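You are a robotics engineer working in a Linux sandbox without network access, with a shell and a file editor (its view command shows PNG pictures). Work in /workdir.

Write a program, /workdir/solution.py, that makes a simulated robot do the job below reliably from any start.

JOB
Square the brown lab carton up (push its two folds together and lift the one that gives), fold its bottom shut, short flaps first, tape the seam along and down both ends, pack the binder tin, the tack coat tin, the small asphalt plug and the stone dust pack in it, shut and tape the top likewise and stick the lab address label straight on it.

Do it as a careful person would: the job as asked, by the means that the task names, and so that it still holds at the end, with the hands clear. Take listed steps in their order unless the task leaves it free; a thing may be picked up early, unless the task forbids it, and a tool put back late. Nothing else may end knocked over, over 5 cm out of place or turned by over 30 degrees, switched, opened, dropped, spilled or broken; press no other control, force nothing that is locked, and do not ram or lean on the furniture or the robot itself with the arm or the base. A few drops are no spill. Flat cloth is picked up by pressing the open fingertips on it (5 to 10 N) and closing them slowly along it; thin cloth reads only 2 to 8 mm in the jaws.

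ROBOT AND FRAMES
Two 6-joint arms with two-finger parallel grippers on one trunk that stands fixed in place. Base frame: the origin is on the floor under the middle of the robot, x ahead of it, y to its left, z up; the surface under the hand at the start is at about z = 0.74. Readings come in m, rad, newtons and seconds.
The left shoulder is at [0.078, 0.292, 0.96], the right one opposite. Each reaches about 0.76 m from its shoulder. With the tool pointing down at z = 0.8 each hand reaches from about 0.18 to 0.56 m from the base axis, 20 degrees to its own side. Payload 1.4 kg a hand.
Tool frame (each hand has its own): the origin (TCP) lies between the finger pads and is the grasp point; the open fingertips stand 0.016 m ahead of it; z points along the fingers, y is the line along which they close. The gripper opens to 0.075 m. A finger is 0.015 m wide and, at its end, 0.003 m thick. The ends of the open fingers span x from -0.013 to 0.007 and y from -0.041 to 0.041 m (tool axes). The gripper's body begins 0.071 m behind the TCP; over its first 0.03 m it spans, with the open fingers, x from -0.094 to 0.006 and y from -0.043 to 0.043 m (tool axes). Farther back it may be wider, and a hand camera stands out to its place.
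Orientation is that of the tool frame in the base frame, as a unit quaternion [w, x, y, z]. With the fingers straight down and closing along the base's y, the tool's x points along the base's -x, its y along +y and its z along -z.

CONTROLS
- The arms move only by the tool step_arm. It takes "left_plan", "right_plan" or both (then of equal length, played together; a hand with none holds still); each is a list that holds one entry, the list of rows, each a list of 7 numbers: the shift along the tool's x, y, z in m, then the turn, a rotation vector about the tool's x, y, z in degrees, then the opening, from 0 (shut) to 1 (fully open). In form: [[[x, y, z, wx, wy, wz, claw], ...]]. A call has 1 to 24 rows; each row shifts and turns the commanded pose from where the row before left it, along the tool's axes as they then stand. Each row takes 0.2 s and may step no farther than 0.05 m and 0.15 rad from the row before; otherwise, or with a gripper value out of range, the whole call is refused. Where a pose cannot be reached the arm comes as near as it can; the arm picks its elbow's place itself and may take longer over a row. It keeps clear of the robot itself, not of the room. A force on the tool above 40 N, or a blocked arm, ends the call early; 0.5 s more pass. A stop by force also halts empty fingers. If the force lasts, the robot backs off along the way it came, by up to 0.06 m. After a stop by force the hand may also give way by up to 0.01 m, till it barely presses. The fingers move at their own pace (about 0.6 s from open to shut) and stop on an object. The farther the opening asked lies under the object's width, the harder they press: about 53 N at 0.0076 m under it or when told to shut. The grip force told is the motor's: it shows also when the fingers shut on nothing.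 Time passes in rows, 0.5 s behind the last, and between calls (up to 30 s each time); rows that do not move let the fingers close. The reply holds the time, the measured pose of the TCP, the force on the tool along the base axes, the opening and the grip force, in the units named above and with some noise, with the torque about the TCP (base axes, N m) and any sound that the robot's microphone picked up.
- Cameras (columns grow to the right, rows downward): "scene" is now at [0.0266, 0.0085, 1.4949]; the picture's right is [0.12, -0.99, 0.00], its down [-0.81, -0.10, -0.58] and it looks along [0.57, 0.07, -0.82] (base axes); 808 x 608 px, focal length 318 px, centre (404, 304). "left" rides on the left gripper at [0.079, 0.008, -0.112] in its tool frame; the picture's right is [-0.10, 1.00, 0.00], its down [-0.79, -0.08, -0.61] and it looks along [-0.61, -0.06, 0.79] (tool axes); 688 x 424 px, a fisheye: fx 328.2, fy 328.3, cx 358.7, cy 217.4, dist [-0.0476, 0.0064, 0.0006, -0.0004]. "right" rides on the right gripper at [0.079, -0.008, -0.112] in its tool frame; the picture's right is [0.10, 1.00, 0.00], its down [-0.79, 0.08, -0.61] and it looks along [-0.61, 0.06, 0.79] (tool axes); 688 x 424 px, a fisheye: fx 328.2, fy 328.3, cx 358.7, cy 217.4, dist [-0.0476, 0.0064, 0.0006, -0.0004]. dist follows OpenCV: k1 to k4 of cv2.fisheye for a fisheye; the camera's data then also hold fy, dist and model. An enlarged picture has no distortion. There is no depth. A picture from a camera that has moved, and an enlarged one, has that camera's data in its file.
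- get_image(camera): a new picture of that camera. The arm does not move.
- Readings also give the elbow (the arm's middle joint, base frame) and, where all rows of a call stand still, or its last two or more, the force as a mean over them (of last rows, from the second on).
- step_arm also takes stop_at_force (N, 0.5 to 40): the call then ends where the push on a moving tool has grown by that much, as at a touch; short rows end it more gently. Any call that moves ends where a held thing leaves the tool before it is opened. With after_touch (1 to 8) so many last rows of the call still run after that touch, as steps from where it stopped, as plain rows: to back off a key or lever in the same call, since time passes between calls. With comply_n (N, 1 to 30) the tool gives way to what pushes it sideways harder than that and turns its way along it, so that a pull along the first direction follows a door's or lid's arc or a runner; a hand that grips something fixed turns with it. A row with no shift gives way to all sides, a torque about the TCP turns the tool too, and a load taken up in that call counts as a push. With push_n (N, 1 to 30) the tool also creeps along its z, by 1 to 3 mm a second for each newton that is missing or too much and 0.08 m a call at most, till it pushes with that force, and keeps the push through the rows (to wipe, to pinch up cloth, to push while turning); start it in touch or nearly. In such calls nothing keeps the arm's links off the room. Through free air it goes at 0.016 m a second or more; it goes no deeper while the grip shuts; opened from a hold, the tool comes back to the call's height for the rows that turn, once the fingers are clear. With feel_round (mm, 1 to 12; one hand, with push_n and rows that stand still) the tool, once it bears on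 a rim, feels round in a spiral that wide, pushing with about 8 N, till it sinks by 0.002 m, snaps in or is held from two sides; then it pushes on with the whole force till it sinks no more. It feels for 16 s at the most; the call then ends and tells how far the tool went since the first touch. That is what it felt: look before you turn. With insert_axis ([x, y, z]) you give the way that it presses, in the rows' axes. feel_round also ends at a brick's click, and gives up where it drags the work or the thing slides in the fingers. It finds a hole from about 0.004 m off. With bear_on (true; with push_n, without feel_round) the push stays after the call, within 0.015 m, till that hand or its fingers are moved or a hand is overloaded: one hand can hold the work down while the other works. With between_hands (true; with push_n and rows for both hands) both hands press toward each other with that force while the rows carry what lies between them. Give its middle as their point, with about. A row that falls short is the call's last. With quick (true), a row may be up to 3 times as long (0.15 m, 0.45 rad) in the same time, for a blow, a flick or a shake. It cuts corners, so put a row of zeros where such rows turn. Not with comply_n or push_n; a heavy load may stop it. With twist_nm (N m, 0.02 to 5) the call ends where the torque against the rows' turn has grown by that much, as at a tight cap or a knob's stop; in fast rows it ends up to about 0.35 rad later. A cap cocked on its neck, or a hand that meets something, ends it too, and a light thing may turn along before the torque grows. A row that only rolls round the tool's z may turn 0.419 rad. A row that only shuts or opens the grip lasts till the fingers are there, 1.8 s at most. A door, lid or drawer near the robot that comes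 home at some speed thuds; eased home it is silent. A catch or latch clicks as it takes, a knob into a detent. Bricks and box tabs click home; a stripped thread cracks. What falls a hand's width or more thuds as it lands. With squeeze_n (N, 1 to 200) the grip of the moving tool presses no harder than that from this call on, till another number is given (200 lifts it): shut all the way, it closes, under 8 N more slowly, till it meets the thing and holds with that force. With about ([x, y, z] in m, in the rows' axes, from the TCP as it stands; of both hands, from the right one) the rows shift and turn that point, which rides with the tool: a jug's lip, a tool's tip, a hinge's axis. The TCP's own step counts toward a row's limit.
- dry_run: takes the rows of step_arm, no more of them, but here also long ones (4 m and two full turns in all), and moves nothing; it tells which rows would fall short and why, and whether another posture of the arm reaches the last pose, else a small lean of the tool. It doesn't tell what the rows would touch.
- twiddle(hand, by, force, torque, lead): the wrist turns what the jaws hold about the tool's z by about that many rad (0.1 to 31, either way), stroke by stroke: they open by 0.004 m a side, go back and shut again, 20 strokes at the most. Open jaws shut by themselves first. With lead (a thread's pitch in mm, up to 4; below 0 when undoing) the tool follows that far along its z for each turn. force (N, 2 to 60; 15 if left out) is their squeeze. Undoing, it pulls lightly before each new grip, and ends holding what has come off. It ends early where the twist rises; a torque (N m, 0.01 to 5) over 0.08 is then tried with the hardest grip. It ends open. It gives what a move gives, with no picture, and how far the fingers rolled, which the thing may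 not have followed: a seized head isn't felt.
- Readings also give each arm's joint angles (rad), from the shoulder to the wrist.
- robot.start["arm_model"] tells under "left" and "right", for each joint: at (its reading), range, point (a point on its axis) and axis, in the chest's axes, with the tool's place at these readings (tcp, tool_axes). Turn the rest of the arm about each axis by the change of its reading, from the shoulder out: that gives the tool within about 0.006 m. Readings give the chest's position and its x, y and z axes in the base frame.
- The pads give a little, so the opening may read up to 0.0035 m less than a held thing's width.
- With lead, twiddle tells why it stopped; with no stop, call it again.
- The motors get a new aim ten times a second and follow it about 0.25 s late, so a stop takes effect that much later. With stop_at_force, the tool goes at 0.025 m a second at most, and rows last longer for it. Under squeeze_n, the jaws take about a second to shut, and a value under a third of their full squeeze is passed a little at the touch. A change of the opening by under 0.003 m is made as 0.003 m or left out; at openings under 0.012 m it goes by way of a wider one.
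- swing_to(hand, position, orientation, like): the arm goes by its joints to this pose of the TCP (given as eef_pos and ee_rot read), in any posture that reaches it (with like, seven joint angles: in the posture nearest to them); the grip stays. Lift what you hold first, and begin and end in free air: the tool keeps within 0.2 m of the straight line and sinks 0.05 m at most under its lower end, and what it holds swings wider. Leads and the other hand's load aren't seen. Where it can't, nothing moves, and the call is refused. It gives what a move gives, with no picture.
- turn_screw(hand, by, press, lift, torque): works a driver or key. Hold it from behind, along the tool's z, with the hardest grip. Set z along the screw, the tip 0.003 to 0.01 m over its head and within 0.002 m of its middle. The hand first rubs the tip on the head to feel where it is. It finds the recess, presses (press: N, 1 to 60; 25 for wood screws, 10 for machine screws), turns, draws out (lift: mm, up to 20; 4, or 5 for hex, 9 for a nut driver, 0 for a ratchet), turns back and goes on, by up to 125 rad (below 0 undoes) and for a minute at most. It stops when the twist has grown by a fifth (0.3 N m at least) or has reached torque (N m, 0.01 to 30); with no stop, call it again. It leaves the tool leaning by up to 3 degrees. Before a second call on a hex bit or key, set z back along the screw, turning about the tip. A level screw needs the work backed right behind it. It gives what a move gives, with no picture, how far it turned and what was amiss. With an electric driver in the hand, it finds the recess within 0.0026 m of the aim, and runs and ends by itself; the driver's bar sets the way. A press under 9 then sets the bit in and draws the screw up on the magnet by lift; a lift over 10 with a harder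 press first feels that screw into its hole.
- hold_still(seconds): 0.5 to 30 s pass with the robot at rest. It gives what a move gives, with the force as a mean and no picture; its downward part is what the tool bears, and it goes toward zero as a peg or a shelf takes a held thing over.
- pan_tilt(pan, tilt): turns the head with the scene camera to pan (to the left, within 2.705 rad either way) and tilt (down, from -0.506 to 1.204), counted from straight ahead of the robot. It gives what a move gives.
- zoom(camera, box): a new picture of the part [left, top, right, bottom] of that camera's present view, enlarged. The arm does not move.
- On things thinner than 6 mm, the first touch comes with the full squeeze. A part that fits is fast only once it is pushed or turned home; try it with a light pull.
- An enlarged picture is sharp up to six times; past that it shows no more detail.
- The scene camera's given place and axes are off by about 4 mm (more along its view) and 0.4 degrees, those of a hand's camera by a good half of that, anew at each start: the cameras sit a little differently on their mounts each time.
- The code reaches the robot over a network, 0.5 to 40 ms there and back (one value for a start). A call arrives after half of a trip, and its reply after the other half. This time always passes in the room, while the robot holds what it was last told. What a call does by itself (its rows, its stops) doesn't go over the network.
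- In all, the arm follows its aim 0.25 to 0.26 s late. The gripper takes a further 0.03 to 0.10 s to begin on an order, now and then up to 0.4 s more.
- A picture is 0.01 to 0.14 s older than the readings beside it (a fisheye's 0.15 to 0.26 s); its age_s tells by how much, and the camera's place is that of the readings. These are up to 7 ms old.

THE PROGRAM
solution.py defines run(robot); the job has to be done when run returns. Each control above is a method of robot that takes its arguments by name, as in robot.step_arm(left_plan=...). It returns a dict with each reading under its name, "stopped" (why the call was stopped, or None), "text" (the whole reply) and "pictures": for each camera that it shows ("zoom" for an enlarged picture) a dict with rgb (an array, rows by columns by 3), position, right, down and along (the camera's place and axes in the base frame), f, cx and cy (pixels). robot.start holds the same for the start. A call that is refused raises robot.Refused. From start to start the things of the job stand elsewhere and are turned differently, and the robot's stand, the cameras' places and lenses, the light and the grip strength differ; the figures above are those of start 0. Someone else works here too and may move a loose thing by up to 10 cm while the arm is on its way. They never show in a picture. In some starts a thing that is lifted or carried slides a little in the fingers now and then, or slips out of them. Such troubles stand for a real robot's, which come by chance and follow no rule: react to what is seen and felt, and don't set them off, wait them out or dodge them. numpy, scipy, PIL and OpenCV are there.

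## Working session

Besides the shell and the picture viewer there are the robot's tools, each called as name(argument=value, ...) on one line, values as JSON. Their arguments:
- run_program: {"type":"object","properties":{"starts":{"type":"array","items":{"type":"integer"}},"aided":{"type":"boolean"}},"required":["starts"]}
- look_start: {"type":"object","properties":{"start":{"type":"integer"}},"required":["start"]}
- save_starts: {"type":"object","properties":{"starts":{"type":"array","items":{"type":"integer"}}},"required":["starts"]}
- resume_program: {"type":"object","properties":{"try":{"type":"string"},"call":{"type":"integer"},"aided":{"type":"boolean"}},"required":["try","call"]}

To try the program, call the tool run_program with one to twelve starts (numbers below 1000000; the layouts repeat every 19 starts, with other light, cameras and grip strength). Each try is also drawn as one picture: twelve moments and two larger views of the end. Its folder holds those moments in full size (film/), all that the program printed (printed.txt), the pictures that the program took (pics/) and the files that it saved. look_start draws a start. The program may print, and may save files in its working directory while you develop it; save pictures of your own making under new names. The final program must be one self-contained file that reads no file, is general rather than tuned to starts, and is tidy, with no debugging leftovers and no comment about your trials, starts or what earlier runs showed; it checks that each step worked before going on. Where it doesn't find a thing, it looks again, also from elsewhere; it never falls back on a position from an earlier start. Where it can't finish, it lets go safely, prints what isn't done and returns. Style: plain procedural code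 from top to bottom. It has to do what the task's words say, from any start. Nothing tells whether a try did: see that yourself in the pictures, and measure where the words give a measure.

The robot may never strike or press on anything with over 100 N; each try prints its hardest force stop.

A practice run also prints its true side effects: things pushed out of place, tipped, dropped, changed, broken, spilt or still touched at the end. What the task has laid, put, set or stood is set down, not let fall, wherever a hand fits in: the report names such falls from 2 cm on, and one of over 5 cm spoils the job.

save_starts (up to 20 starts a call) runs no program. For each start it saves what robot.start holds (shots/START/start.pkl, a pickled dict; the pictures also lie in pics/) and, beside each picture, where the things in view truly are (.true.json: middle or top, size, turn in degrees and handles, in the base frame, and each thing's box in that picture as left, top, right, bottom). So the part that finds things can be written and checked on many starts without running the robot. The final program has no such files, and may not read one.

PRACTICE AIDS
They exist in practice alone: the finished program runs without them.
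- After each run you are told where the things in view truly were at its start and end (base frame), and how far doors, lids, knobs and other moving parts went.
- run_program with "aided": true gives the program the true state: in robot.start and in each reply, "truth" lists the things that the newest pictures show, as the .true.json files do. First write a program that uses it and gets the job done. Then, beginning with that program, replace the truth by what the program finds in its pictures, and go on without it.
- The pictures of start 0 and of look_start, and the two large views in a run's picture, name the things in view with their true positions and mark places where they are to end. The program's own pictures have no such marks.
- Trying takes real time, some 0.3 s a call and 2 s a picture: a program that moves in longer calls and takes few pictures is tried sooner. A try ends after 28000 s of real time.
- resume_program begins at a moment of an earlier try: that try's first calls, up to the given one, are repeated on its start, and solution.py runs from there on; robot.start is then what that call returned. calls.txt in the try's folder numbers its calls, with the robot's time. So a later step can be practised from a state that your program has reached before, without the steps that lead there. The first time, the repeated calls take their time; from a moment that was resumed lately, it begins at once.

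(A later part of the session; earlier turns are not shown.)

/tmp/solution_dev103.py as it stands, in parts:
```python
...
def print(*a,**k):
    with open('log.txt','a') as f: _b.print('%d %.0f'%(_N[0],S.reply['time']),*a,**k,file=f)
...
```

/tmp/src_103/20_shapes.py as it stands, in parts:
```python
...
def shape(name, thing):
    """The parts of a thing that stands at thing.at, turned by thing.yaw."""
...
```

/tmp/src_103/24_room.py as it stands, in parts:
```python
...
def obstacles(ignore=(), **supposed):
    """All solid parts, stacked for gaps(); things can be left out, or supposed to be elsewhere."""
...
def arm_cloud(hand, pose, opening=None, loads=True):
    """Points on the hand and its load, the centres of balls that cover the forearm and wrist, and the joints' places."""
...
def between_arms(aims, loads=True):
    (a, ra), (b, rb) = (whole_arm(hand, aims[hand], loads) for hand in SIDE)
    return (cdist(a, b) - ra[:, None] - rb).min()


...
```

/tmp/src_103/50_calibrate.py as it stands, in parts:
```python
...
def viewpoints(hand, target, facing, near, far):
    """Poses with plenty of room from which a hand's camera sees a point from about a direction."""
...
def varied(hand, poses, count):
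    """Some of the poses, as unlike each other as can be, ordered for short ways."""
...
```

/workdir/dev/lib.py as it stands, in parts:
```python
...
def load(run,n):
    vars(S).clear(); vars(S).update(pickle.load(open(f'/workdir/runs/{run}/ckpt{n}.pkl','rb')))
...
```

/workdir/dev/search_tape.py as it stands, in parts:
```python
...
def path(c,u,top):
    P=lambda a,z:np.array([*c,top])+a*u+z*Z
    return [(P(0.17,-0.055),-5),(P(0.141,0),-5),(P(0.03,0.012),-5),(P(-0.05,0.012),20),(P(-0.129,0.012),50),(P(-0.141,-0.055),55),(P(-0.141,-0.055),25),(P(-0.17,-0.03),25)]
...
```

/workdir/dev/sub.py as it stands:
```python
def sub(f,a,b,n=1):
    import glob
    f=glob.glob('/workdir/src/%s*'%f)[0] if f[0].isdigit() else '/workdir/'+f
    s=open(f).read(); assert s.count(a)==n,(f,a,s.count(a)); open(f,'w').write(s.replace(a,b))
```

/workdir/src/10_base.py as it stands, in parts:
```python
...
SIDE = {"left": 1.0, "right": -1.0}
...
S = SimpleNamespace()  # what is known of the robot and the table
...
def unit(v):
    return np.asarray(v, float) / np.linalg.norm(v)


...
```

```bash
cd /workdir; cat src/90_run.py src/26_motion.py; cat src/20_shapes.py
```

```text
# ---------------------------------------------------------------- the job

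def begin(robot):
    vars(S).clear()
    S.robot, S.reply, S.heard, S.failures = robot, robot.start, "", 0
    S.things, S.gun_home, S.pinches = {}, None, []
    S.error = {"scene": np.zeros(6), "left": np.zeros(15), "right": np.zeros(15)}
    S.grey = {camera: np.full(3, 140.0) for camera in S.error}
    S.held, S.claw, S.sent, S.aim = dict.fromkeys(SIDE), dict.fromkeys(SIDE, OPEN), {}, {}
    take_stock()
    ask("pan_tilt", pan=0.0, tilt=1.05)


def attempt(step, *arguments):
    """Try a step until it works, eight times at most."""
    for S.failures in range(8):
        try:
            step(*arguments)
            return True
        except (Trouble, S.robot.Refused) as trouble:
            print(f"{step.__name__}: {trouble}")
        for _ in range(3):
            try:
                withdraw()
                break
            except (Trouble, S.robot.Refused) as trouble:
                print(f"withdraw: {trouble}")
    return False


STEPS = [("look at the table", look_round),
         ("calibrate the arms", calibrate),
         ("find the things", find_things),
         ("move the tape gun aside", stage_gun),
         ("slide the flat carton into place", drag_flat_carton),
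         *((f"keep the {name} within reach", keep_in_reach, name) for name in ITEMS),
         ("square the carton up", square_carton),
         ("stand it bottom up", turn_carton, "on flaps"),
         ("fold its bottom shut", fold_flaps),
         ("tape its bottom", tape_seam),
         ("turn it over", turn_carton, "upright"),
         *((f"pack the {name}", pack, name) for name in SLOTS),
         ("fold its top shut", fold_flaps),
         ("tape its top", tape_seam),
         ("stick the label on it", stick_label),
         ("put the tape gun back", return_gun)]


def run(robot):
    begin(robot)
    undone = [what for what, *_ in STEPS]
    for what, step, *arguments in STEPS:
        if attempt(step, *arguments):
            undone.remove(what)
        elif step is not stick_label:
            break
    attempt(let_go)
    if undone:
        print("Not done:", "; ".join(undone))
# ---------------------------------------------------------------- driving the arms

PARK = {hand: (np.array([0.2, 0.52 * side, 1.05]), tool(55 * side, 20)) for hand, side in SIDE.items()}


def ask(control, **arguments):
    reply = getattr(S.robot, control)(**arguments)
    if "left_eef_pos" in reply:
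        S.reply = reply
    S.heard += " ".join(line for line in reply["text"].split("\n") if line.startswith("heard"))
    return reply


def wait(seconds):
    for _ in range(int(np.ceil(seconds / 30))):
        ask("hold_still", seconds=seconds / np.ceil(seconds / 30))


def read_pose(reply, hand):
    return np.array(reply[hand + "_eef_pos"]), Rotation.from_quat(np.roll(reply[hand + "_ee_rot"], -1)).as_matrix()


def burden(hand, q):
    """The torques that the load in a hand puts on the joints."""
    if not S.held[hand]:
        return np.zeros(6)
    p, R = forward(hand, q)
    return -S.held[hand].weight * levers(hand, q, p + R @ S.held[hand].centre)[:, 2]


def pose(hand):
    """Where the tool truly is."""
    q = inverse(hand, read_pose(S.reply, hand))
    return true_pose(hand, q + burden(hand, q) * GIVE, S.error[hand])


def tip(hand):
    return tip_of(pose(hand))


def width(hand):
    return S.reply[hand + "_grip_width"]


def command(hand, aim):
    """What to ask of the robot for the tool to get to an aim; never a joint's end or a stretched elbow."""
    q = motor_angles(hand, aim)
    q -= burden(hand, q) * (1 / STIFFNESS + GIVE)
    q += max(0, FORE_BEND + 0.16 - q[2]) * np.array([0, -0.5, 1, -0.5, 0, 0])
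    return forward(hand, np.clip(q, LOW + 0.01, HIGH - 0.01))


def swing(hand, goal):
    with suppress(S.robot.Refused):
        ask("swing_to", hand=hand, position=goal[0].tolist(), like=list(S.reply[hand + "_joint angles"]),
            orientation=np.roll(Rotation.from_matrix(goal[1]).as_quat(), 1).tolist())


def anchor(hand, aim):
    """Rows are steps from the commanded pose, which a stop or a joint's end leaves unknown: set it anew."""
    S.aim[hand], S.sent[hand] = aim, command(hand, aim)
    swing(hand, S.sent[hand])


def take_stock():
    for hand in SIDE:
        anchor(hand, pose(hand))


def drooped(reply, last_row):
    """The gun's weight can bend the wrist so far that the end of a call counts as a block; both arms then go slack."""
    load = S.held["right"]
    return load and load.name == "gun" and f"row {last_row} (right hand): the arm was blocked;" in (reply["stopped"] or "")


def play(paths, **options):
    """Send a pose per row for each hand."""
    rows, passed = {hand: [] for hand in paths}, []
    for k in range(max(map(len, paths.values()))):
        aims = {hand: eased(hand, path[min(k, len(path) - 1)]) for hand, path in paths.items()}
        goals = {hand: command(hand, aim) for hand, aim in aims.items()}
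        count = max(rows_between(S.sent[hand], goal, 0.049, 0.148) for hand, goal in goals.items())
        for hand, goal in goals.items():
            (p, R), whole = S.sent[hand], S.sent[hand]
            for q, Q in (between(whole, goal, (i + 1) / count) for i in range(count)):
                rows[hand].append([*(R.T @ (q - p)).tolist(), *np.degrees(rotvec(R.T @ Q)).tolist(), S.claw[hand] / OPEN])
                p, R = q, Q
                passed.append((q, Q))
            S.sent[hand], S.aim[hand] = goal, aims[hand]
    for k in range(0, max(map(len, rows.values())), 24):
        reply = ask("step_arm", **{hand + "_plan": [plan[k:k + 24]] for hand, plan in rows.items()}, **options)
        short = [line for line in reply["text"].split("\n") if "out of reach" in line or "would meet" in line]
        if list(paths) == ["right"] and drooped(reply, len(passed[k:k + 24])):
            aim = S.aim["left"]
            anchor("left", pose("left"))
            move({"left": [aim]})
            swing("right", passed[k:k + 24][-1])
        elif reply["stopped"] or short:
            take_stock()
            raise Trouble(f"the move was stopped: {reply['stopped'] or short[0]}")


def move(ways, step=0.01, turn=0.08, **options):
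    """Both hands in step, in straight lines through their lists of poses."""
    paths, last = {hand: [] for hand in ways}, dict(S.aim)
    for poses in zip(*ways.values()):
        count = max(rows_between(last[hand], goal, step, turn) for hand, goal in zip(ways, poses))
        for hand, goal in zip(ways, poses):
            paths[hand] += [between(last[hand], goal, (k + 1) / count) for k in range(count)]
            last[hand] = goal
    play(paths, **options)


def together(*stops):
    """Ways for move() from poses that the hands are to pass at the same time."""
    return {hand: [stop[hand] for stop in stops] for hand in stops[0]}


def shift(hand, by, step=0.01):
    move({hand: [moved(S.aim[hand], by)]}, step)


def grip(hand, opening, **options):
    S.claw[hand] = opening
    play({hand: [S.aim[hand]] * 4}, **options)


def settle(goals, tolerance=0.0012):
    """Nudge the aims until the soft arms have truly got to these poses."""
    for _ in range(4):
        misses = {hand: (goal[0] - pose(hand)[0], goal[1] @ pose(hand)[1].T) for hand, goal in goals.items()}
        nudges = {hand: [(S.aim[hand][0] + way, turn @ S.aim[hand][1])] for hand, (way, turn) in misses.items()
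                  if np.abs(way).max() > tolerance}
        if not nudges:
            return
        if max(np.linalg.norm(way) for way, _ in misses.values()) > 0.018:
            raise Trouble("a hand is held up")
        move(nudges, 0.02)


def travel(goals, opening=None):
    """Through free air to a pose for one or both hands, together if they can't meet."""
    goals = {hand: eased(hand, goal) for hand, goal in goals.items()}
    for hand in goals:
        if opening is not None and not S.held[hand]:
            S.claw[hand] = opening
    if len(goals) == 2:
        paths = {hand: route(hand, S.aim[hand], goal) for hand, goal in goals.items()}
        if all(paths.values()):
            least = min(0.02, between_arms(S.aim) - 0.005, between_arms(goals) - 0.005)
            if all(between_arms({hand: path[min(k, len(path) - 1)] for hand, path in paths.items()}) > least
                   for k in range(max(map(len, paths.values())))):
                return play(paths)
    for order in (list(goals), list(goals)[::-1])[:len(goals)]:
        places, paths = dict(S.aim), {}
        for hand in order:
            paths[hand], places[hand] = route(hand, places[hand], goals[hand], places[OTHER[hand]]), goals[hand]
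        if all(paths.values()):
            return [play({hand: paths[hand]}) for hand in order]
    raise Trouble("no free way was found for the arm")


def park(*hands):
    away = {hand: PARK[hand] for hand in hands or SIDE if np.linalg.norm(S.aim[hand][0] - PARK[hand][0]) > 0.005}
    if away:
        travel(away)
    for hand in away:
        anchor(hand, S.aim[hand])


# ---------------------------------------------------------------- shapes of the things

ITEMS = {"binder tin": ("red", (0.0275, 0.0275, 0.018)),
         "tack coat tin": ("blue", (0.0275, 0.0275, 0.018)),
         "small asphalt plug": ("dark", (0.0255, 0.0255, 0.019)),
         "stone dust pack": ("green", (0.0375, 0.025, 0.017))}
PACK = "stone dust pack"
POSTER = np.array([0.42, 0.3])
POSTER_LEAN = 30.0
LABEL = np.array([0.114, 0.076])
LABEL_Z = 0.815
GUN_Z = 0.769
GUN_HUB = np.array([0.036, 0.009, 0.0])
GUN_RING = 0.0372
GUN_ROLLER = np.array([0.142, -0.0505, 0.0])
LONG, SHORT, WALL, FLAP, BOARD = 0.25, 0.17, 0.101, 0.086, 0.004
FLAT = 2.0  # the angle between the walls of the carton as it comes
SHUT = (90, 90, 90, 90)  # the angles of the flaps at a taped end


def part(centre, R, half, round_=False):
    """A box, or a cylinder about its third axis."""
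    return SimpleNamespace(centre=np.asarray(centre, float), R=R, half=np.asarray(half, float), round=round_)


def placed(parts, p, R):
    return [part(p + R @ a.centre, R @ a.R, a.half, a.round) for a in parts]


BOX_CORNERS = np.array(list(product((-1, 1), repeat=3)), float)
RIM_POINTS = np.array([[cos(a), sin(a), z] for a in range(0, 360, 15) for z in (-1, 1)])


def corners(a):
    return a.centre + ((RIM_POINTS if a.round else BOX_CORNERS) * a.half) @ a.R.T


def stacked(parts):
    return tuple(np.array([getattr(a, field) for a in parts]) for field in ("centre", "R", "half", "round"))


def gaps(stack, points):
    """From each point to the nearest of the stacked parts, below zero inside it."""
    centres, turns, halves, round_ = stack
    d = np.abs((points - centres[:, None]) @ turns)
    d[round_, :, 0], d[round_, :, 1] = np.hypot(d[round_, :, 0], d[round_, :, 1]), 0
    x, y, z = np.moveaxis(d - halves[:, None], -1, 0)
    deepest = np.maximum(np.maximum(x, y), z)
    return np.where(deepest < 0, deepest, np.sqrt(sum(np.maximum(a, 0) ** 2 for a in (x, y, z)))).min(0)


def skin(parts, spacing=0.02):
    """Points spread over the surfaces of parts."""
    points = []
    for a in parts:
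        if a.round:
            points.append(np.vstack([corners(a), a.centre + a.R[:, 2] * a.half[2], a.centre - a.R[:, 2] * a.half[2]]))
        else:
            grid = np.array(list(product(*(np.linspace(-1, 1, int(2 * h / spacing) + 2) for h in a.half))))
            points.append(a.centre + (grid[np.abs(grid).max(1) == 1] * a.half) @ a.R.T)
    return np.vstack(points)


GUN = [part(GUN_HUB, np.eye(3), (0.054, 0.054, 0.026), True),
       part((-0.092, -0.018, 0), np.eye(3), (0.063, 0.011, 0.016)),
       part(GUN_ROLLER, np.eye(3), (0.013, 0.013, 0.026), True),
       part((0.108, -0.022, 0), rot(Z, -40), (0.032, 0.01, 0.026)),
       part((-0.03, 0, -0.028), np.eye(3), (0.025, 0.033, 0.001))]


def carton_parts(centre, R, fold=90.0, upper=(0, 0, 0, 0), lower=(0, 0, 0, 0)):
    """Walls and flaps. R holds u, the way across and the way up the tube; the flaps' angles are
    those of the left, right, near and far one, 0 when open and 90 when shut."""
    slant = toward(fold)
    walls = ((-LONG / 2 * X, slant, SHORT, 1), (LONG / 2 * X, slant, SHORT, -1),
             (-SHORT / 2 * slant, X, LONG, -1), (SHORT / 2 * slant, X, LONG, 1))
    parts = []
    for k, (middle, along, length, sense) in enumerate(walls):
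        out = sense * cross(Z, along)
        middle = middle + BOARD / 2 * out
        parts.append(part(middle, axes(along, Z), (length / 2, BOARD / 2, WALL / 2)))
        for up, angles in ((Z, upper), (-Z, lower)):
            way = cos(angles[k]) * up - sin(angles[k]) * out
            hinge = middle + (WALL / 2 - BOARD * (length == SHORT)) * up
            parts.append(part(hinge + FLAP / 2 * way, axes(along, way), (length / 2 - 0.003, BOARD / 2, FLAP / 2)))
    return placed(parts, centre, R)


def carton_centre(thing):
    height = {"lying": BOARD + SHORT / 2 * sin(thing.fold), "on flaps": WALL / 2 + FLAP, "upright": WALL / 2 + 0.002}
    return level(thing.at, TABLE + height[thing.stance])


def shape(name, thing):
    """The parts of a thing that stands at thing.at, turned by thing.yaw."""
    R = rot(Z, thing.yaw)
    if name == "carton":
        R = R @ rot(X, 90) if thing.stance == "lying" else R
        return carton_parts(carton_centre(thing), R, thing.fold, thing.upper, thing.lower)
    if name == "gun":
        return placed(GUN, level(thing.at, GUN_Z), R)
    if name == "label":
        return [part(level(thing.at, LABEL_Z), R, (*LABEL / 2, 0.0005))]
    if name == "feeder":
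        return [part(level(thing.at, TABLE + 0.0375), R, (0.059, 0.06, 0.0375))]
    if name == "poster":
        R = R @ rot(Y, thing.lean)
        return [part(level(thing.at, TABLE + 0.002) + POSTER[1] / 2 * R[:, 2], R, (0.0005, *POSTER / 2))]
    half = ITEMS[name][1]
    return [part(level(thing.at, TABLE + half[2]), R, half, name != PACK)]


def changed(thing, **changes):
    return SimpleNamespace(**{**vars(thing), **changes})


def wedge(sense):
    """Points on one shut finger."""
    rows = [np.linspace([0.007 + 0.009 * s, sense * thick, 0.016 - 0.058 * s],
                        [-0.008 - 0.052 * s, sense * thick, 0.016 - 0.058 * s], 2 + int(3 * s))
            for s in np.linspace(0, 1, 5) for thick in (0, 0.003 + 0.023 * s)]
    return np.vstack(rows + [skin([part((-0.037, sense * 0.014, -0.054), np.eye(3), (0.055, 0.014, 0.008))], 0.03)])


LENS = np.array([0.079, 0, -0.112])
FINGERS = (wedge(1), wedge(-1))
HAND_BLOCKS = [skin([part(centre, np.eye(3), half)], 0.03) for centre, half in (
    ((-0.038, 0, -0.068), (0.058, 0.045, 0.012)), ((-0.055, 0, -0.108), (0.045, 0.035, 0.028)),
    ((-0.043, 0, -0.168), (0.043, 0.042, 0.032)), ((0.085, 0, -0.12), (0.015, 0.02, 0.015)),
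    ((0.035, 0, -0.12), (0.035, 0.005, 0.005)))]


def hand_blocks(width):
    """The hand as clouds of points in tool axes, each one convex."""
    return [FINGERS[0] + width / 2 * Y, FINGERS[1] - width / 2 * Y] + HAND_BLOCKS
```

```bash
cd /workdir; cat src/40_finding.py; cat dev/lib.py dev/sub.py dev/harness.py
```

```text
# ---------------------------------------------------------------- finding the things

def patch(centre, half, round_=False):
    return part(centre, np.eye(3), half, round_)


def look(colour, z, radius, parts, paints=(1,)):
    """A thing's colour, the height and radius to look at, and its parts that have the colour (1) or hide it (0)."""
    return SimpleNamespace(colour=colour, z=z, radius=radius, parts=parts, paints=paints)


TIN = [patch(-0.005 * Z, (0.0268, 0.0268, 0.013), True), patch(0.013 * Z, (0.0275, 0.0275, 0.005), True),
       patch(0.018 * Z, (0.0245, 0.0245, 0), True)]
LOOKS = {"gun": look("red", GUN_Z, 0.2, [patch((-0.089, -0.018, 0), (0.062, 0.0098, 0.0148)),
                                         patch(GUN_HUB + 0.0265 * Z, (0.036, 0.036, 0), True)], (1, 1)),
         "label": look("white", LABEL_Z, 0.11, [patch(0 * Z, (*LABEL / 2, 0))]),
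         "binder tin": look("red", 0.758, 0.08, TIN, (1, 0, 1)),
         "tack coat tin": look("blue", 0.758, 0.08, TIN, (1, 0, 1)),
         "small asphalt plug": look("dark", 0.759, 0.08, [patch(0 * Z, ITEMS["small asphalt plug"][1], True)]),
         PACK: look("green", 0.757, 0.09, [patch(0 * Z, ITEMS[PACK][1]), patch(0.017 * Z, (0.028, 0.0185, 0))], (1, 0))}
MAP_STEP = 0.003


def table_map(picture, colour, z, ignore=()):
    """A colour's likeness seen from straight above, and the place of each cell."""
    grid = np.stack(np.meshgrid(np.arange(0.08, 1.1, MAP_STEP), np.arange(-0.9, 0.9, MAP_STEP), [z]), -1)[:, :, 0]
    image = likeness(picture.rgb, table_colour(picture), colour) * (1 - hidden(picture, ignore))
    return sample(picture, image, grid), grid


def on_table(places):
    front, back, right, left = S.table
    x, y = places[..., 0], places[..., 1]
    return (x > front) & (x < back - 0.03) & (y > right + 0.03) & (y < left - 0.03)


def blob(picture, colour, z, radius, ignore=()):
    """The place on the table where a colour best fills a disc and not the ring round it."""
    values, grid = table_map(picture, colour, z, ignore)
    reach = int(1.6 * radius / MAP_STEP)
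    distance = np.hypot(*(np.indices((2 * reach + 1,) * 2) - reach)) * MAP_STEP
    disc, ring = distance < radius, (distance > 1.25 * radius) & (distance < 1.6 * radius)
    response = cv2.filter2D(values, -1, np.float32(disc / disc.sum() - ring / ring.sum())) * on_table(grid)
    return grid[np.unravel_index(response.argmax(), response.shape)]


def find_table(picture):
    """Front, back, right and left edge. The robot's plate may hide the front one."""
    values, grid = table_map(picture, "table", TABLE)
    xs, ys = grid[0, :, 0], grid[:, 0, 1]
    depth, span = int(0.7 / MAP_STEP), int(1.4 / MAP_STEP)
    across = np.convolve(values[:, (xs > 0.35) & (xs < 0.75)].mean(1) - 0.3, np.ones(span), "valid")
    right = ys[across.argmax()]
    profile = values[(ys > right + 0.03) & (ys < right + 1.37)].mean(0)
    drop = np.convolve(profile, np.r_[-np.ones(6), np.ones(6)], "same")
    back = xs[depth:][drop[depth:-6].argmax()]
    return np.array([back - 0.7, back, right, right + 1.4])


def find_poster(picture):
    """The instruction sheet that leans at the back of the table."""
    view = aimed(picture, np.array([S.table[0] + 0.53, S.table[2:].mean(), TABLE + 0.12]), 0.42, 600)
    white = likeness(view.rgb, view.grey, "white") * (1 - hidden(view))
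    shapes = cv2.findContours(np.uint8(white > 0.5), cv2.RETR_EXTERNAL, cv2.CHAIN_APPROX_SIMPLE)[0]
    inner = [cv2.convexHull(a) for a in shapes if a.min() > 0]
    if not inner:
        raise Trouble("the instruction sheet is not in view")
    view.rgb[:] = view.grey
    cv2.fillConvexPoly(view.rgb, max(inner, key=cv2.contourArea), (1.4 * view.grey).clip(0, 255).tolist())

    def sheet(n):
        return SimpleNamespace(at=n[:2], yaw=n[2], lean=POSTER_LEAN)

    fit = match(view, "white", lambda n: shape("poster", sheet(n)), [S.table[0] + 0.46, S.table[2:].mean(), 0], [0.03, 0.03, 3])
    if fit.share < 0.85:
        raise Trouble("the instruction sheet is not in view")
    return sheet(fit.numbers)


def refine(name, picture, guess):
    """A small thing's place from one picture, near a guess; None if it isn't seen there."""
    looks = LOOKS[name]
    colour = "speckled" if looks.colour == "dark" and picture.camera != "scene" else looks.colour  # a hand casts dark shadows
    view = aimed(picture, level(guess.at, looks.z), looks.radius, 300)
    others = [other for other in S.things if other != name and other != "poster" and (name, other) != ("label", "feeder")]
    away = 0.018 * toward(heading(view.R[:, 2]))[:2]
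    turns = {"gun": (0, -35, 35), "label": (0, -30, 30), PACK: range(0, 180, 30)}.get(name)
    pivot = GUN_HUB * (name == "gun")

    def thing(n):
        return SimpleNamespace(at=n[:2] - (rot(Z, n[2]) @ pivot)[:2], yaw=n[2])

    def parts_for(n):
        return placed(looks.parts, level(thing(n).at, looks.z), rot(Z, n[2]))

    middle = guess.at[:2] + (rot(Z, guess.yaw) @ pivot)[:2]
    starts = [(*middle, guess.yaw + turn) for turn in turns] if turns else [(*middle + k * away, guess.yaw) for k in (0, -1, 1)]
    fit = max((match(view, colour, parts_for, start, [0.012, 0.012, 8 * bool(turns)], others, looks.paints)
               for start in starts), key=lambda fit: fit.score)
    if name == "gun" and picture.camera == "scene" and fit.visible < 0.55:
        fit.numbers[2] = guess.yaw  # the handle is hidden, and the hub doesn't tell the turn
    shows = fit.visible > (0.2 if name == "gun" or fit.share > (0.76 if name == PACK else 0.88) else 0.45)
    stands_out = fit.share > (0.55 if name == "label" else 0.65) and fit.around < 0.75
    return thing(fit.numbers) if shows and stands_out and on_table(fit.numbers) else None


def search(name, picture):
    """A first guess of a small thing's place from a picture of the whole table."""
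    colour, z = LOOKS[name].colour, LOOKS[name].z
    others = [other for other in S.things if other != name and (name, other) != ("label", "feeder")]
    if name == "label":
        return SimpleNamespace(at=blob(picture, colour, z, 0.048, others), yaw=0.0)
    if name != "gun":
        return SimpleNamespace(at=blob(picture, colour, z, 0.035 if name == PACK else 0.028, others), yaw=0.0)
    hub = blob(picture, "gun", GUN_Z, 0.054, others)
    yaws, scores = np.arange(-180, 180, 2.0), 0
    for paint, ends in (("red", ([-0.15, -0.018, 0], [-0.04, -0.018, 0])), ("orange", ([0.105, -0.008, 0], [0.135, -0.03, 0]))):
        points = np.array([hub + (np.linspace(*ends, 12) - GUN_HUB) @ rot(Z, yaw).T for yaw in yaws])
        scores += sample(picture, likeness(picture.rgb, table_colour(picture), paint), points).mean(1)
    yaw = yaws[scores.argmax()]
    return SimpleNamespace(at=hub - rot(Z, yaw) @ GUN_HUB, yaw=yaw)


def note(name, thing):
    if name == "label":
        thing.yaw = (thing.yaw + 90) % 180 - 90
        S.things["feeder"] = changed(thing, at=thing.at + 0.026 * toward(thing.yaw)[:2])
    S.things[name] = thing
    return thing


def seen_from_head(name, guess):
    for _ in range(3):
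        thing = refine(name, close_up(level(guess.at, LOOKS[name].z), LOOKS[name].radius), guess)
        if not thing or apart(thing.at, guess.at) < 0.02:
            return thing
        guess = thing
    return None


def seen_from_hands(name):
    """Search the table with the hands' cameras, first near where the thing was."""
    regions = [np.array([x, side * y, TABLE]) for side, (x, y) in product((1, -1), ((0.55, 0.42), (0.55, 0.15), (0.35, 0.52)))]
    if name in S.things:
        regions = sorted(regions + [level(S.things[name].at, TABLE)], key=lambda region: apart(region, S.things[name].at))
    for region in regions:
        hand = nearer_hand(region)
        stop = next(viewpoints(hand, region, unit([-0.3, 0.2 * SIDE[hand], 1]), 0.28, 0.38), None)
        if stop:
            park(OTHER[hand])
            travel({hand: stop})
            wait(0.5)
            picture = photo(hand)
            thing = refine(name, picture, search(name, picture))
            if thing and apart(thing.at, region) < 0.25:
                return thing
    return None


def locate(name):
    """Find a small thing anew: where it was, elsewhere on the table, or hidden from the head."""
    survey()
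    thing = name in S.things and seen_from_head(name, S.things[name])
    thing = thing or seen_from_head(name, search(name, S.overview)) or seen_from_hands(name)
    if not thing:
        raise Trouble(f"the {name} was not found")
    return note(name, thing)


def survey():
    """With the arms out of the way, note the small things that have been moved."""
    park()
    S.overview = photo("scene")
    for name in [name for name in LOOKS if name in S.things]:
        known = S.things[name]
        thing = refine(name, S.overview, known)
        if not thing or apart(thing.at, known.at) > 0.012:
            guess = search(name, S.overview)
            if apart(guess.at, known.at) < 0.13 and (thing := seen_from_head(name, guess)):
                note(name, thing)


def see_carton(*guesses):
    """Fit the carton's place, and its fold angle while no flaps hold it square; keep the guess that fits best.
    With one end shut its outline is the same any way up, so the first guess and an unchanged place count more."""
    guesses = guesses or [S.things["carton"]]
    centre = carton_centre(guesses[0])
    view = aimed(close_up(centre, 0.3), centre, 0.34)

    def fitted(guess):
        loose = guess.fold > FLAT and not any(guess.upper + guess.lower)
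        fit = match(view, "card", lambda n: shape("carton", changed(guess, at=n[:2], yaw=n[2], fold=n[3])),
                    [*guess.at[:2], guess.yaw, guess.fold], [0.016, 0.016, 5, 6 * loose], ["gun"])
        fit.score *= (1.04 if guess is guesses[0] else 1) * (0.9 if apart(fit.numbers, guess.at) > 0.025 else 1)
        return fit, changed(guess, at=fit.numbers[:2], yaw=fit.numbers[2], fold=fit.numbers[3])

    left, right, near, far = guesses[0].upper
    half_done = [changed(guesses[0], upper=upper) for upper in ((60, 60, near, far), (left, right, near, 25), (left, right, near, 45))]
    for options in (guesses, half_done):
        fit, carton = max(map(fitted, options), key=lambda pair: pair[0].score)
        labelled = carton.stance == "upright" and carton.upper == SHUT
        if fit.share > (0.72 if labelled else 0.85) and fit.visible > 0.35:
            return note("carton", carton)
    raise Trouble("the carton is not seen as it should be")


def find_flat_carton():
    values, grid = table_map(S.overview, "bare card", TABLE + 0.012, ["poster", "gun"])
    solid = cv2.morphologyEx(np.uint8(values > 0.5), cv2.MORPH_OPEN, np.ones((7, 7), np.uint8))
    count, labels, stats, _ = cv2.connectedComponentsWithStats(cv2.dilate(solid, np.ones((5, 5), np.uint8)))
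    if count < 2:
        raise Trouble("the flat carton is not in view")
    points = grid[labels == 1 + stats[1:, cv2.CC_STAT_AREA].argmax()]
    way = np.linalg.eigh(np.cov(points[:, :2].T))[1][:, 1]
    see_carton(SimpleNamespace(at=points.mean(0)[:2], yaw=heading(way) % 180 - 180, stance="lying", fold=FLAT,
                               upper=(0, 0, 0, 0), lower=(0, 0, 0, 0)))


def look_round():
    """Find the table and what the head sees on it."""
    park()
    S.overview, S.things = photo("scene"), {name: S.things[name] for name in S.things if name == "poster"}
    S.table = find_table(S.overview)
    if "poster" not in S.things:
        note("poster", find_poster(S.overview))
    for name in ("gun", "carton", "label", *ITEMS):
        if name == "carton":
            find_flat_carton()
        elif thing := seen_from_head(name, search(name, S.overview)):
            note(name, thing)


def find_things():
    look_round()
    for name in LOOKS:
        if name not in S.things:
            locate(name)


import glob,pickle,sys,numpy as np
np.set_printoptions(precision=3,suppress=True,linewidth=200)
for f in sorted(glob.glob('/workdir/src/[0-9]*.py')): exec(compile(open(f).read(),f,'exec'))
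def load(run,n):
    vars(S).clear(); vars(S).update(pickle.load(open(f'/workdir/runs/{run}/ckpt{n}.pkl','rb')))
def cloud3(*a):
    p,l,j=arm_cloud(*a); return np.vstack([p,l]),np.r_[np.zeros(len(p)),np.full(len(l),0.036)],j
def detail(poses,w=(0.0,0.022),n=4):
    cl=[]
    for hand,o in zip(SIDE,w):
        points,radii,joints=cloud3(hand,poses[hand],o,False)
        names=sum([[nm]*len(b) for nm,b in zip(('f','f','plate','b1','b2','cam','stalk'),hand_blocks(0.0))],[])+['fore%d'%i for i in range(8)]+['wr1','wr2','wr3']+['up%d'%i for i in range(14)]
        cl.append((np.vstack([points,np.linspace(joints[1],joints[2],14)]),np.r_[radii,np.full(14,0.027)],np.array(names)))
    (a,ra,na),(b,rb,nb)=cl; D=cdist(a,b)-ra[:,None]-rb; seen={}; g=lambda s:s.rstrip('0123456789') if s[0] in 'fuw' else s
    for k in np.argsort(D.ravel())[:6000]:
        i,j=np.unravel_index(k,D.shape); seen.setdefault((g(na[i]),g(nb[j])),(na[i],nb[j],round(D[i,j]*1000)))
    return ', '.join(' '.join(map(str,v)) for v in list(seen.values())[:n])
def sub(f,a,b,n=1):
    import glob
    f=glob.glob('/workdir/src/%s*'%f)[0] if f[0].isdigit() else '/workdir/'+f
    s=open(f).read(); assert s.count(a)==n,(f,a,s.count(a)); open(f,'w').write(s.replace(a,b))
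import pickle as _pickle, time as _time, os as _os, sys as _sys, builtins as _b, traceback as _tb
np.set_printoptions(precision=3,suppress=True,linewidth=220)
_G=globals(); TRACE=_G.get('TRACE',()); RESUME=_G.get('RESUME'); LAST=_G.get('LAST',99); ONLY=_G.get('ONLY')
_N=[0]; _TRUTH={}
def print(*a,**k):
    with open('log.txt','a') as f: _b.print('%d %.0f'%(_N[0],S.reply['time']),*a,**k,file=f)
_solve=solve_errors
def solve_errors(reference,pictures):
    _pickle.dump((reference,pictures,S.things,S.overview,S.table,_TRUTH),open('calib.pkl','wb'))
    r=_solve(reference,pictures); print('solved',len(r[2]),(r[0]['scene']*1000).round(1),*[(np.degrees(r[0][h][:6]).round(1),(r[0][h][6:]*1000).round(0)) for h in SIDE])
    return r
_ask=ask
def ask(control,**kw):
    r=_ask(control,**kw); _N[0]+=1
    if control=='step_arm' and len(S.sent)==2 and not r.get('stopped'):
        for h in SIDE:
            if np.linalg.norm(S.aim[h][0]-PARK[h][0])<0.005 and h+'_plan' in kw and len(kw[h+'_plan'][0])<24 and np.linalg.norm(d:=read_pose(r,h)[0]-S.sent[h][0])>0.012: print('  !! drift',h,(d*1000).round())
    if 'left_eef_pos' in r and len(S.sent)==2:
        with open('rec.pkl','ab') as f: _pickle.dump(dict(n=_N[0],control=control,rows={h:len(kw[h+'_plan'][0]) for h in SIDE if h+'_plan' in kw},where=[(f.name,f.lineno) for f in _tb.extract_stack() if f.name not in('ask','play','run','attempt','<module>')][-5:],
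            sent=dict(S.sent),aim=dict(S.aim),pose={h:pose(h) for h in SIDE},read={h:read_pose(r,h) for h in SIDE},force={h:r[h+'_force'] for h in SIDE},width={h:width(h) for h in SIDE},
            text=[l for l in r['text'].split('\n') if not l.startswith(('left_','right_','time','chest','head pan'))],truth=r.get('truth')),f)
    for t in r.get('truth') or []: _TRUTH[t['name']]=dict(t,n=_N[0])
    h=[l for l in r['text'].split('\n') if l.startswith('heard')]
    if any('thud' in l for l in h): print('  !!',*h)
    if r.get('stopped') and 'stop_at_force' not in kw: print('  !! stopped',r['stopped'])
    return r
def _t(n,age=3):
    t=_TRUTH.get(n); return t if t and t['n']>=_N[0]-age else None
def _g(p):
    """truth -> the program's frame"""
    p=np.array(p,float); a,d=getattr(S,'gauge',(0,np.zeros(2))); return rot(Z,a)@p+[*d,0]
_find=find_things
def find_things():
    _find(); P=[(th.at,_TRUTH[_NAME.get(n,n)]['centre'][:2]) for n,th in S.things.items() if n in LOOKS and _NAME.get(n,n) in _TRUTH]
    if len(P)>2:
        A,B=np.array(P).transpose(1,0,2); a,b=A-A.mean(0),B-B.mean(0); ang=np.degrees(np.arctan2((b[:,0]*a[:,1]-b[:,1]*a[:,0]).sum(),(a*b).sum()))
        S.gauge=(ang,A.mean(0)-rot(Z,ang)[:2,:2]@B.mean(0)); print('  gauge %.2f'%ang,((A.mean(0)-B.mean(0))*1000).round(1),[((x-_g([*y,0])[:2])*1000).round().tolist() for x,y in P])
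def _carton():
    g=lambda n:_t(('brown lab carton '+n).strip()); l,r,f,b=g('left wall'),g('right wall'),g(''),g('back wall'); s=''; c=yaw=None
    if l and r:
        l,r=np.array(l['centre']),np.array(r['centre']); c=(l+r)/2; yaw=heading(r-l)
    elif f and b: c=(np.array(f['centre'])+b['centre'])/2; yaw=f['yaw']
    elif f and (l or r):
        w=l or r; yaw=f['yaw']; c=np.array(w['centre'])+(1 if l else -1)*0.127*toward(yaw)
    a=lambda n:'%.0f'%g(n)['now'] if g(n) else '-'
    s='wall %s bot %s top %s'%(a('left wall') if g('left wall') else a('right wall'),*[','.join(a(f'{n} {e} flap') for n in('left','right','back','front')) for e in('bottom','top')])
    if l is not None and r is not None: s='L%s R%s '%(_g(l),_g(r))*('carry_carton' in FINE)+s
    return (None,None,s) if c is None else (_g(c),yaw+getattr(S,'gauge',[0])[0],s)
_NAME={'gun':'red tape gun','label':'lab address label','feeder':'label feeder'}
def _err(name,th):
    t=_t(_NAME.get(name,name))
    if not t or not th: return '%s %s'%(name,None if not th else th.at.round(3))
    return '%s err %s %s'%(name,((th.at-_g(t['centre'])[:2])*1000).round(1),'%.1f'%((th.yaw-t['yaw']-90*(name=='label')+90)%180-90) if name in('gun','label',PACK) else '')
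_match=match; _M=[None]; _MS=[]
def match(*a,**k):
    _M[0]=_match(*a,**k); _MS.append(_M[0]); return _M[0]
_see=see_carton
def see_carton(*a,**k):
    try: th=_see(*a,**k)
    except Trouble: print('  see_carton failed',max(_MS[-max(1,len(a)):],key=lambda m:m.score),_carton()); raise
    c,yaw,s=_carton()
    print('  carton',th.stance,th.at.round(3),'%.1f fold %.1f'%(th.yaw,th.fold),'share %.2f'%max(_MS[-max(1,len(a)):],key=lambda m:m.score).share,*(('err',((th.at-c[:2])*1000).round(1),'%.1f'%((th.yaw-yaw+90)%180-90)) if c is not None else ()),s); return th
_refine=refine
def refine(name,picture,guess):
    th=_refine(name,picture,guess)
    if picture.camera!='scene': _pickle.dump((name,changed(picture,rgb=cv2.imencode('.png',picture.rgb)[1]),guess,_state(),{k:v for k,v in S.reply.items() if k!='pictures'},_t(_NAME.get(name,name))),open('spot%d.pkl'%_N[0],'wb'))
    if picture is not S.overview: print('  seen',picture.camera,_err(name,th),'share %.2f vis %.2f'%(_M[0].share,_M[0].visible))
    return th
_regauge=regauge_gun
def regauge_gun(*a,**k):
    g=S.held['right'].grasp
    _regauge(*a,**k); h=S.held['right'].grasp; t=_t('red tape gun',1)
    print('  regauge',(g[1].T@(h[0]-g[0])*1000).round(1),'%.1f'%np.degrees(rotvec(g[1].T@h[1])[1]),t and 't%s'%t['tilt'],S.heard[-25:])
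_taped=taped
def taped(picture,*a):
    ok=_taped(picture,*a); print('  taped',picture.camera,ok)
    cv2.imwrite('tail_%04d_%s_%s.png'%(_N[0],picture.camera,ok),aimed(picture,(a[0]+a[1])/2,0.14,200).rgb[...,::-1].astype(np.uint8)); return ok
_choose=choose
def brief(o):
    if isinstance(o,SimpleNamespace): return '(%.2f %.2f %.0f)'%(*o.at[:2],o.yaw)
    if isinstance(o,np.ndarray): return str(o.round(3)) if o.ndim==1 else 'z'+str(o[:,2].round(2))
    if isinstance(o,(tuple,list)): return '['+' '.join(map(brief,o))+']'
    return str(o)
def choose(options,measure,what,*a):
    o=_choose(options,measure,what,*a); print('  choose',what,brief(o),'%.0f'%(1000*min(measure(o)))); return o
_play=play
FINE=_G.get('FINE',{})
def play(paths,**k):
    fine=[FINE[f.name] for f in _tb.extract_stack() if f.name in FINE]; n=max(map(len,paths.values()))
    if fine and n>fine[0] and not any(f.name in('travel','park') for f in _tb.extract_stack()):
        for i in range(0,n,fine[0]): play({h:p[i:i+fine[0]] or p[-1:] for h,p in paths.items()},**k)
        return
    try: r=_play(paths,**k)
    except Trouble:
        print('  !! at',[(f.name,f.lineno) for f in _tb.extract_stack()][-4:-1],*[(h,tip(h),S.reply[h+'_force']) for h in SIDE]); ask('get_image',camera='scene'); raise
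    st=[f for f in _tb.extract_stack() if f.name in TRACE]
    if st and not any(f.name in('travel','park') for f in _tb.extract_stack()):
        if _G.get('ZOOM'): cv2.imwrite('z%04d.png'%_N[0],close_up(np.array(_G['ZOOM'][:3]),_G['ZOOM'][3]).rgb[...,::-1])
        else: ask('get_image',camera='scene')
        c,yaw,s=_carton(); o=''
        for h in paths:
            p,R=pose(h); o+=' %s tip %s off %s F %s w %.3f'%(h[0],tip(h),((p-S.aim[h][0])*1000).round(0),np.round(S.reply[h+'_force']),width(h))
            if st[-1].name=='carry_carton': o=o[:o.rindex(' off')]+' y%.0f F%.0f'%(R[1,1]*100,S.reply[h+'_force'][1])
            if S.held[h] and (t:=_t(_NAME.get(S.held[h].name,S.held[h].name))): o+=' %s %s y%s t%s'%(S.held[h].name[:3],_g(t['centre']),t['yaw'],t['tilt'])
        if 'label' in st[-1].name and (t:=_t('lab address label',1)): s='lab %s y%.1f t%s %s'%(_g(t['centre']),t['yaw']+S.gauge[0],t['tilt'],t['foot_top_z'])
        print('   ',st[-1].name[:6],st[-1].lineno,o,'|',None if c is None else c.round(3),None if yaw is None else round(yaw,1),s,S.heard[-30:].replace('heard: ',''))
    return r
def _tails(tag):
    park(); see_carton(); centre,u,v=frame(); pics={}
    for hand,side in SIDE.items():
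        target=centre-side*LONG/2*u+0.02*Z
        stop=next(viewpoints(hand,target,unit(-side*u+0.8*Z-0.3*v),0.2,0.3),None)
        if stop: travel({hand:stop}); wait(0.5); pics[hand]=aimed(photo(hand),target,0.12,300); cv2.imwrite('tail_%s_%s.png'%(tag,hand),pics[hand].rgb[...,::-1].astype(np.uint8))
    _pickle.dump((pics,S.things['carton']),open('tail_%s.pkl'%tag,'wb')); park()
def _state(): return {k:v for k,v in vars(S).items() if k not in('robot','reply')}
def run(robot):
    first=0
    global RESUME
    if isinstance(RESUME,list):
        def _when(r):
            n=_pickle.load(open('/workdir/runs/%s/ckpt%d.pkl'%r,'rb'))['calls']
            return next(float(l.split()[1]) for l in open('/workdir/runs/%s/calls.txt'%r[0]) if l.split()[0]==str(n))
        RESUME=min(RESUME,key=lambda r:abs(_when(r)-robot.start['time']))
    if RESUME:
        vars(S).update(_pickle.load(open('/workdir/runs/%s/ckpt%d.pkl'%RESUME,'rb'))); S.robot,S.reply=robot,robot.start; first=RESUME[1]; _N[0]=S.calls
    else: begin(robot)
    steps=list(enumerate(STEPS))[first:LAST+1] if not ONLY else [(n,STEPS[n] if isinstance(n,int) else n) for n in ONLY if not isinstance(n,int) or n>=first]
    for k,(number,(what,step,*arguments)) in enumerate(steps):
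        number=number if isinstance(number,int) else 50+k
        S.calls=_N[0]; _pickle.dump(_state(),open('ckpt%d.pkl'%number,'wb')); print('== step',number,what,'cpu %.0f'%_time.process_time())
        try: ok=attempt(_G[step.__name__] if not isinstance(step,str) else _G[step],*arguments)
        except Exception: print(_tb.format_exc()); _b.print('CRASH in',what); return
        if ok and what.startswith('tape') and _G.get('TAILS'):
            try: _tails(what.split()[-1])
            except Exception: print(_tb.format_exc())
        if not ok: print('FAILED',what); _b.print('FAILED',what); return
    S.calls=_N[0]; _pickle.dump(_state(),open('ckpt%d.pkl'%(number+1),'wb')); print('== end')
    park(); ask('get_image',camera='scene'); print(_carton())
```

```bash
cd /workdir; cat > /tmp/e1.py <<'EOF'
import sys; sys.path.insert(0,'/workdir/dev')
from sub import sub
sub('50',"chance, world = np.random.default_rng(0), obstacles()","chance, world = np.random.default_rng(S.failures), obstacles()")
sub('50',"""                 if (arm_cloud(hand, pose)[0][:, 1] * side).min() > 0.04]""","""                 if ((arm_cloud(hand, pose)[0][:, 1] - 0.8 * sheet.centre[1]) * side).min() > 0.04]""")
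EOF
python3 /tmp/e1.py
ls runs | wc -l; ls runs/*/ckpt1.pkl | wc -l
cat > /tmp/c1.py <<'EOF'
exec(open('/workdir/dev/lib.py').read())
import re,os
seen={}
for f in sorted(glob.glob('/workdir/runs/*/ckpt1.pkl'))[::-1]:
    run=f.split('/')[-2]; st=int(run.split('start')[1]); 
    if st%19 in seen: continue
    seen[st%19]=run
for lay,run in sorted(seen.items()):
    load(run,1); S.failures=0
    sheet=shape("poster",S.things["poster"])[0]; out=[]; stops={}
    for hand,side in SIDE.items():
        poses=[pose for pose in viewpoints(hand,sheet.centre,unit(0.5*side*Y-sheet.R[:,0]),0.25,0.45) if ((arm_cloud(hand,pose)[0][:,1]-0.8*sheet.centre[1])*side).min()>0.04]
        out.append(len(poses)); stops[hand]=varied(hand,poses,10)
    b=[between_arms({'left':l,'right':r}) for l,r in zip(*stops.values())]
    print(lay,run,sheet.centre.round(2),out,'between %.3f'%min(b))
EOF
time python3 /tmp/c1.py
```

```text
232
110
0 099_start209 [0.83 0.03 0.87] [62, 61] between 0.093
1 099_start191 [0.77 0.   0.87] [77, 93] between 0.114
2 103_start230 [0.65 0.1  0.87] [149, 116] between 0.113
3 103_start231 [0.7  0.06 0.87] [122, 120] between 0.092
4 103_start232 [ 0.75 -0.    0.87] [87, 105] between 0.123
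5 100_start195 [ 0.66 -0.01  0.87] [127, 139] between 0.149
6 099_start215 [0.82 0.01 0.87] [70, 64] between 0.095
7 099_start216 [ 0.73 -0.1   0.87] [67, 134] between 0.094
8 103_start236 [0.7  0.06 0.87] [124, 119] between 0.112
9 103_start218 [0.8  0.05 0.87] [76, 70] between 0.109
10 103_start219 [0.66 0.1  0.87] [144, 115] between 0.132
11 099_start201 [0.69 0.2  0.87] [129, 87] between 0.091
12 099_start202 [0.67 0.02 0.87] [136, 125] between 0.079
13 103_start222 [0.67 0.07 0.87] [140, 117] between 0.077
14 103_start223 [ 0.74 -0.08  0.87] [84, 121] between 0.097
15 103_start224 [0.73 0.1  0.87] [121, 84] between 0.073
16 103_start225 [0.75 0.05 0.87] [99, 89] between 0.083
17 103_start226 [ 0.74 -0.03  0.87] [89, 121] between 0.124
18 103_start227 [ 0.66 -0.05  0.87] [116, 150] between 0.149
real	0m13.477s
user	0m12.694s
sys	0m0.205s
```

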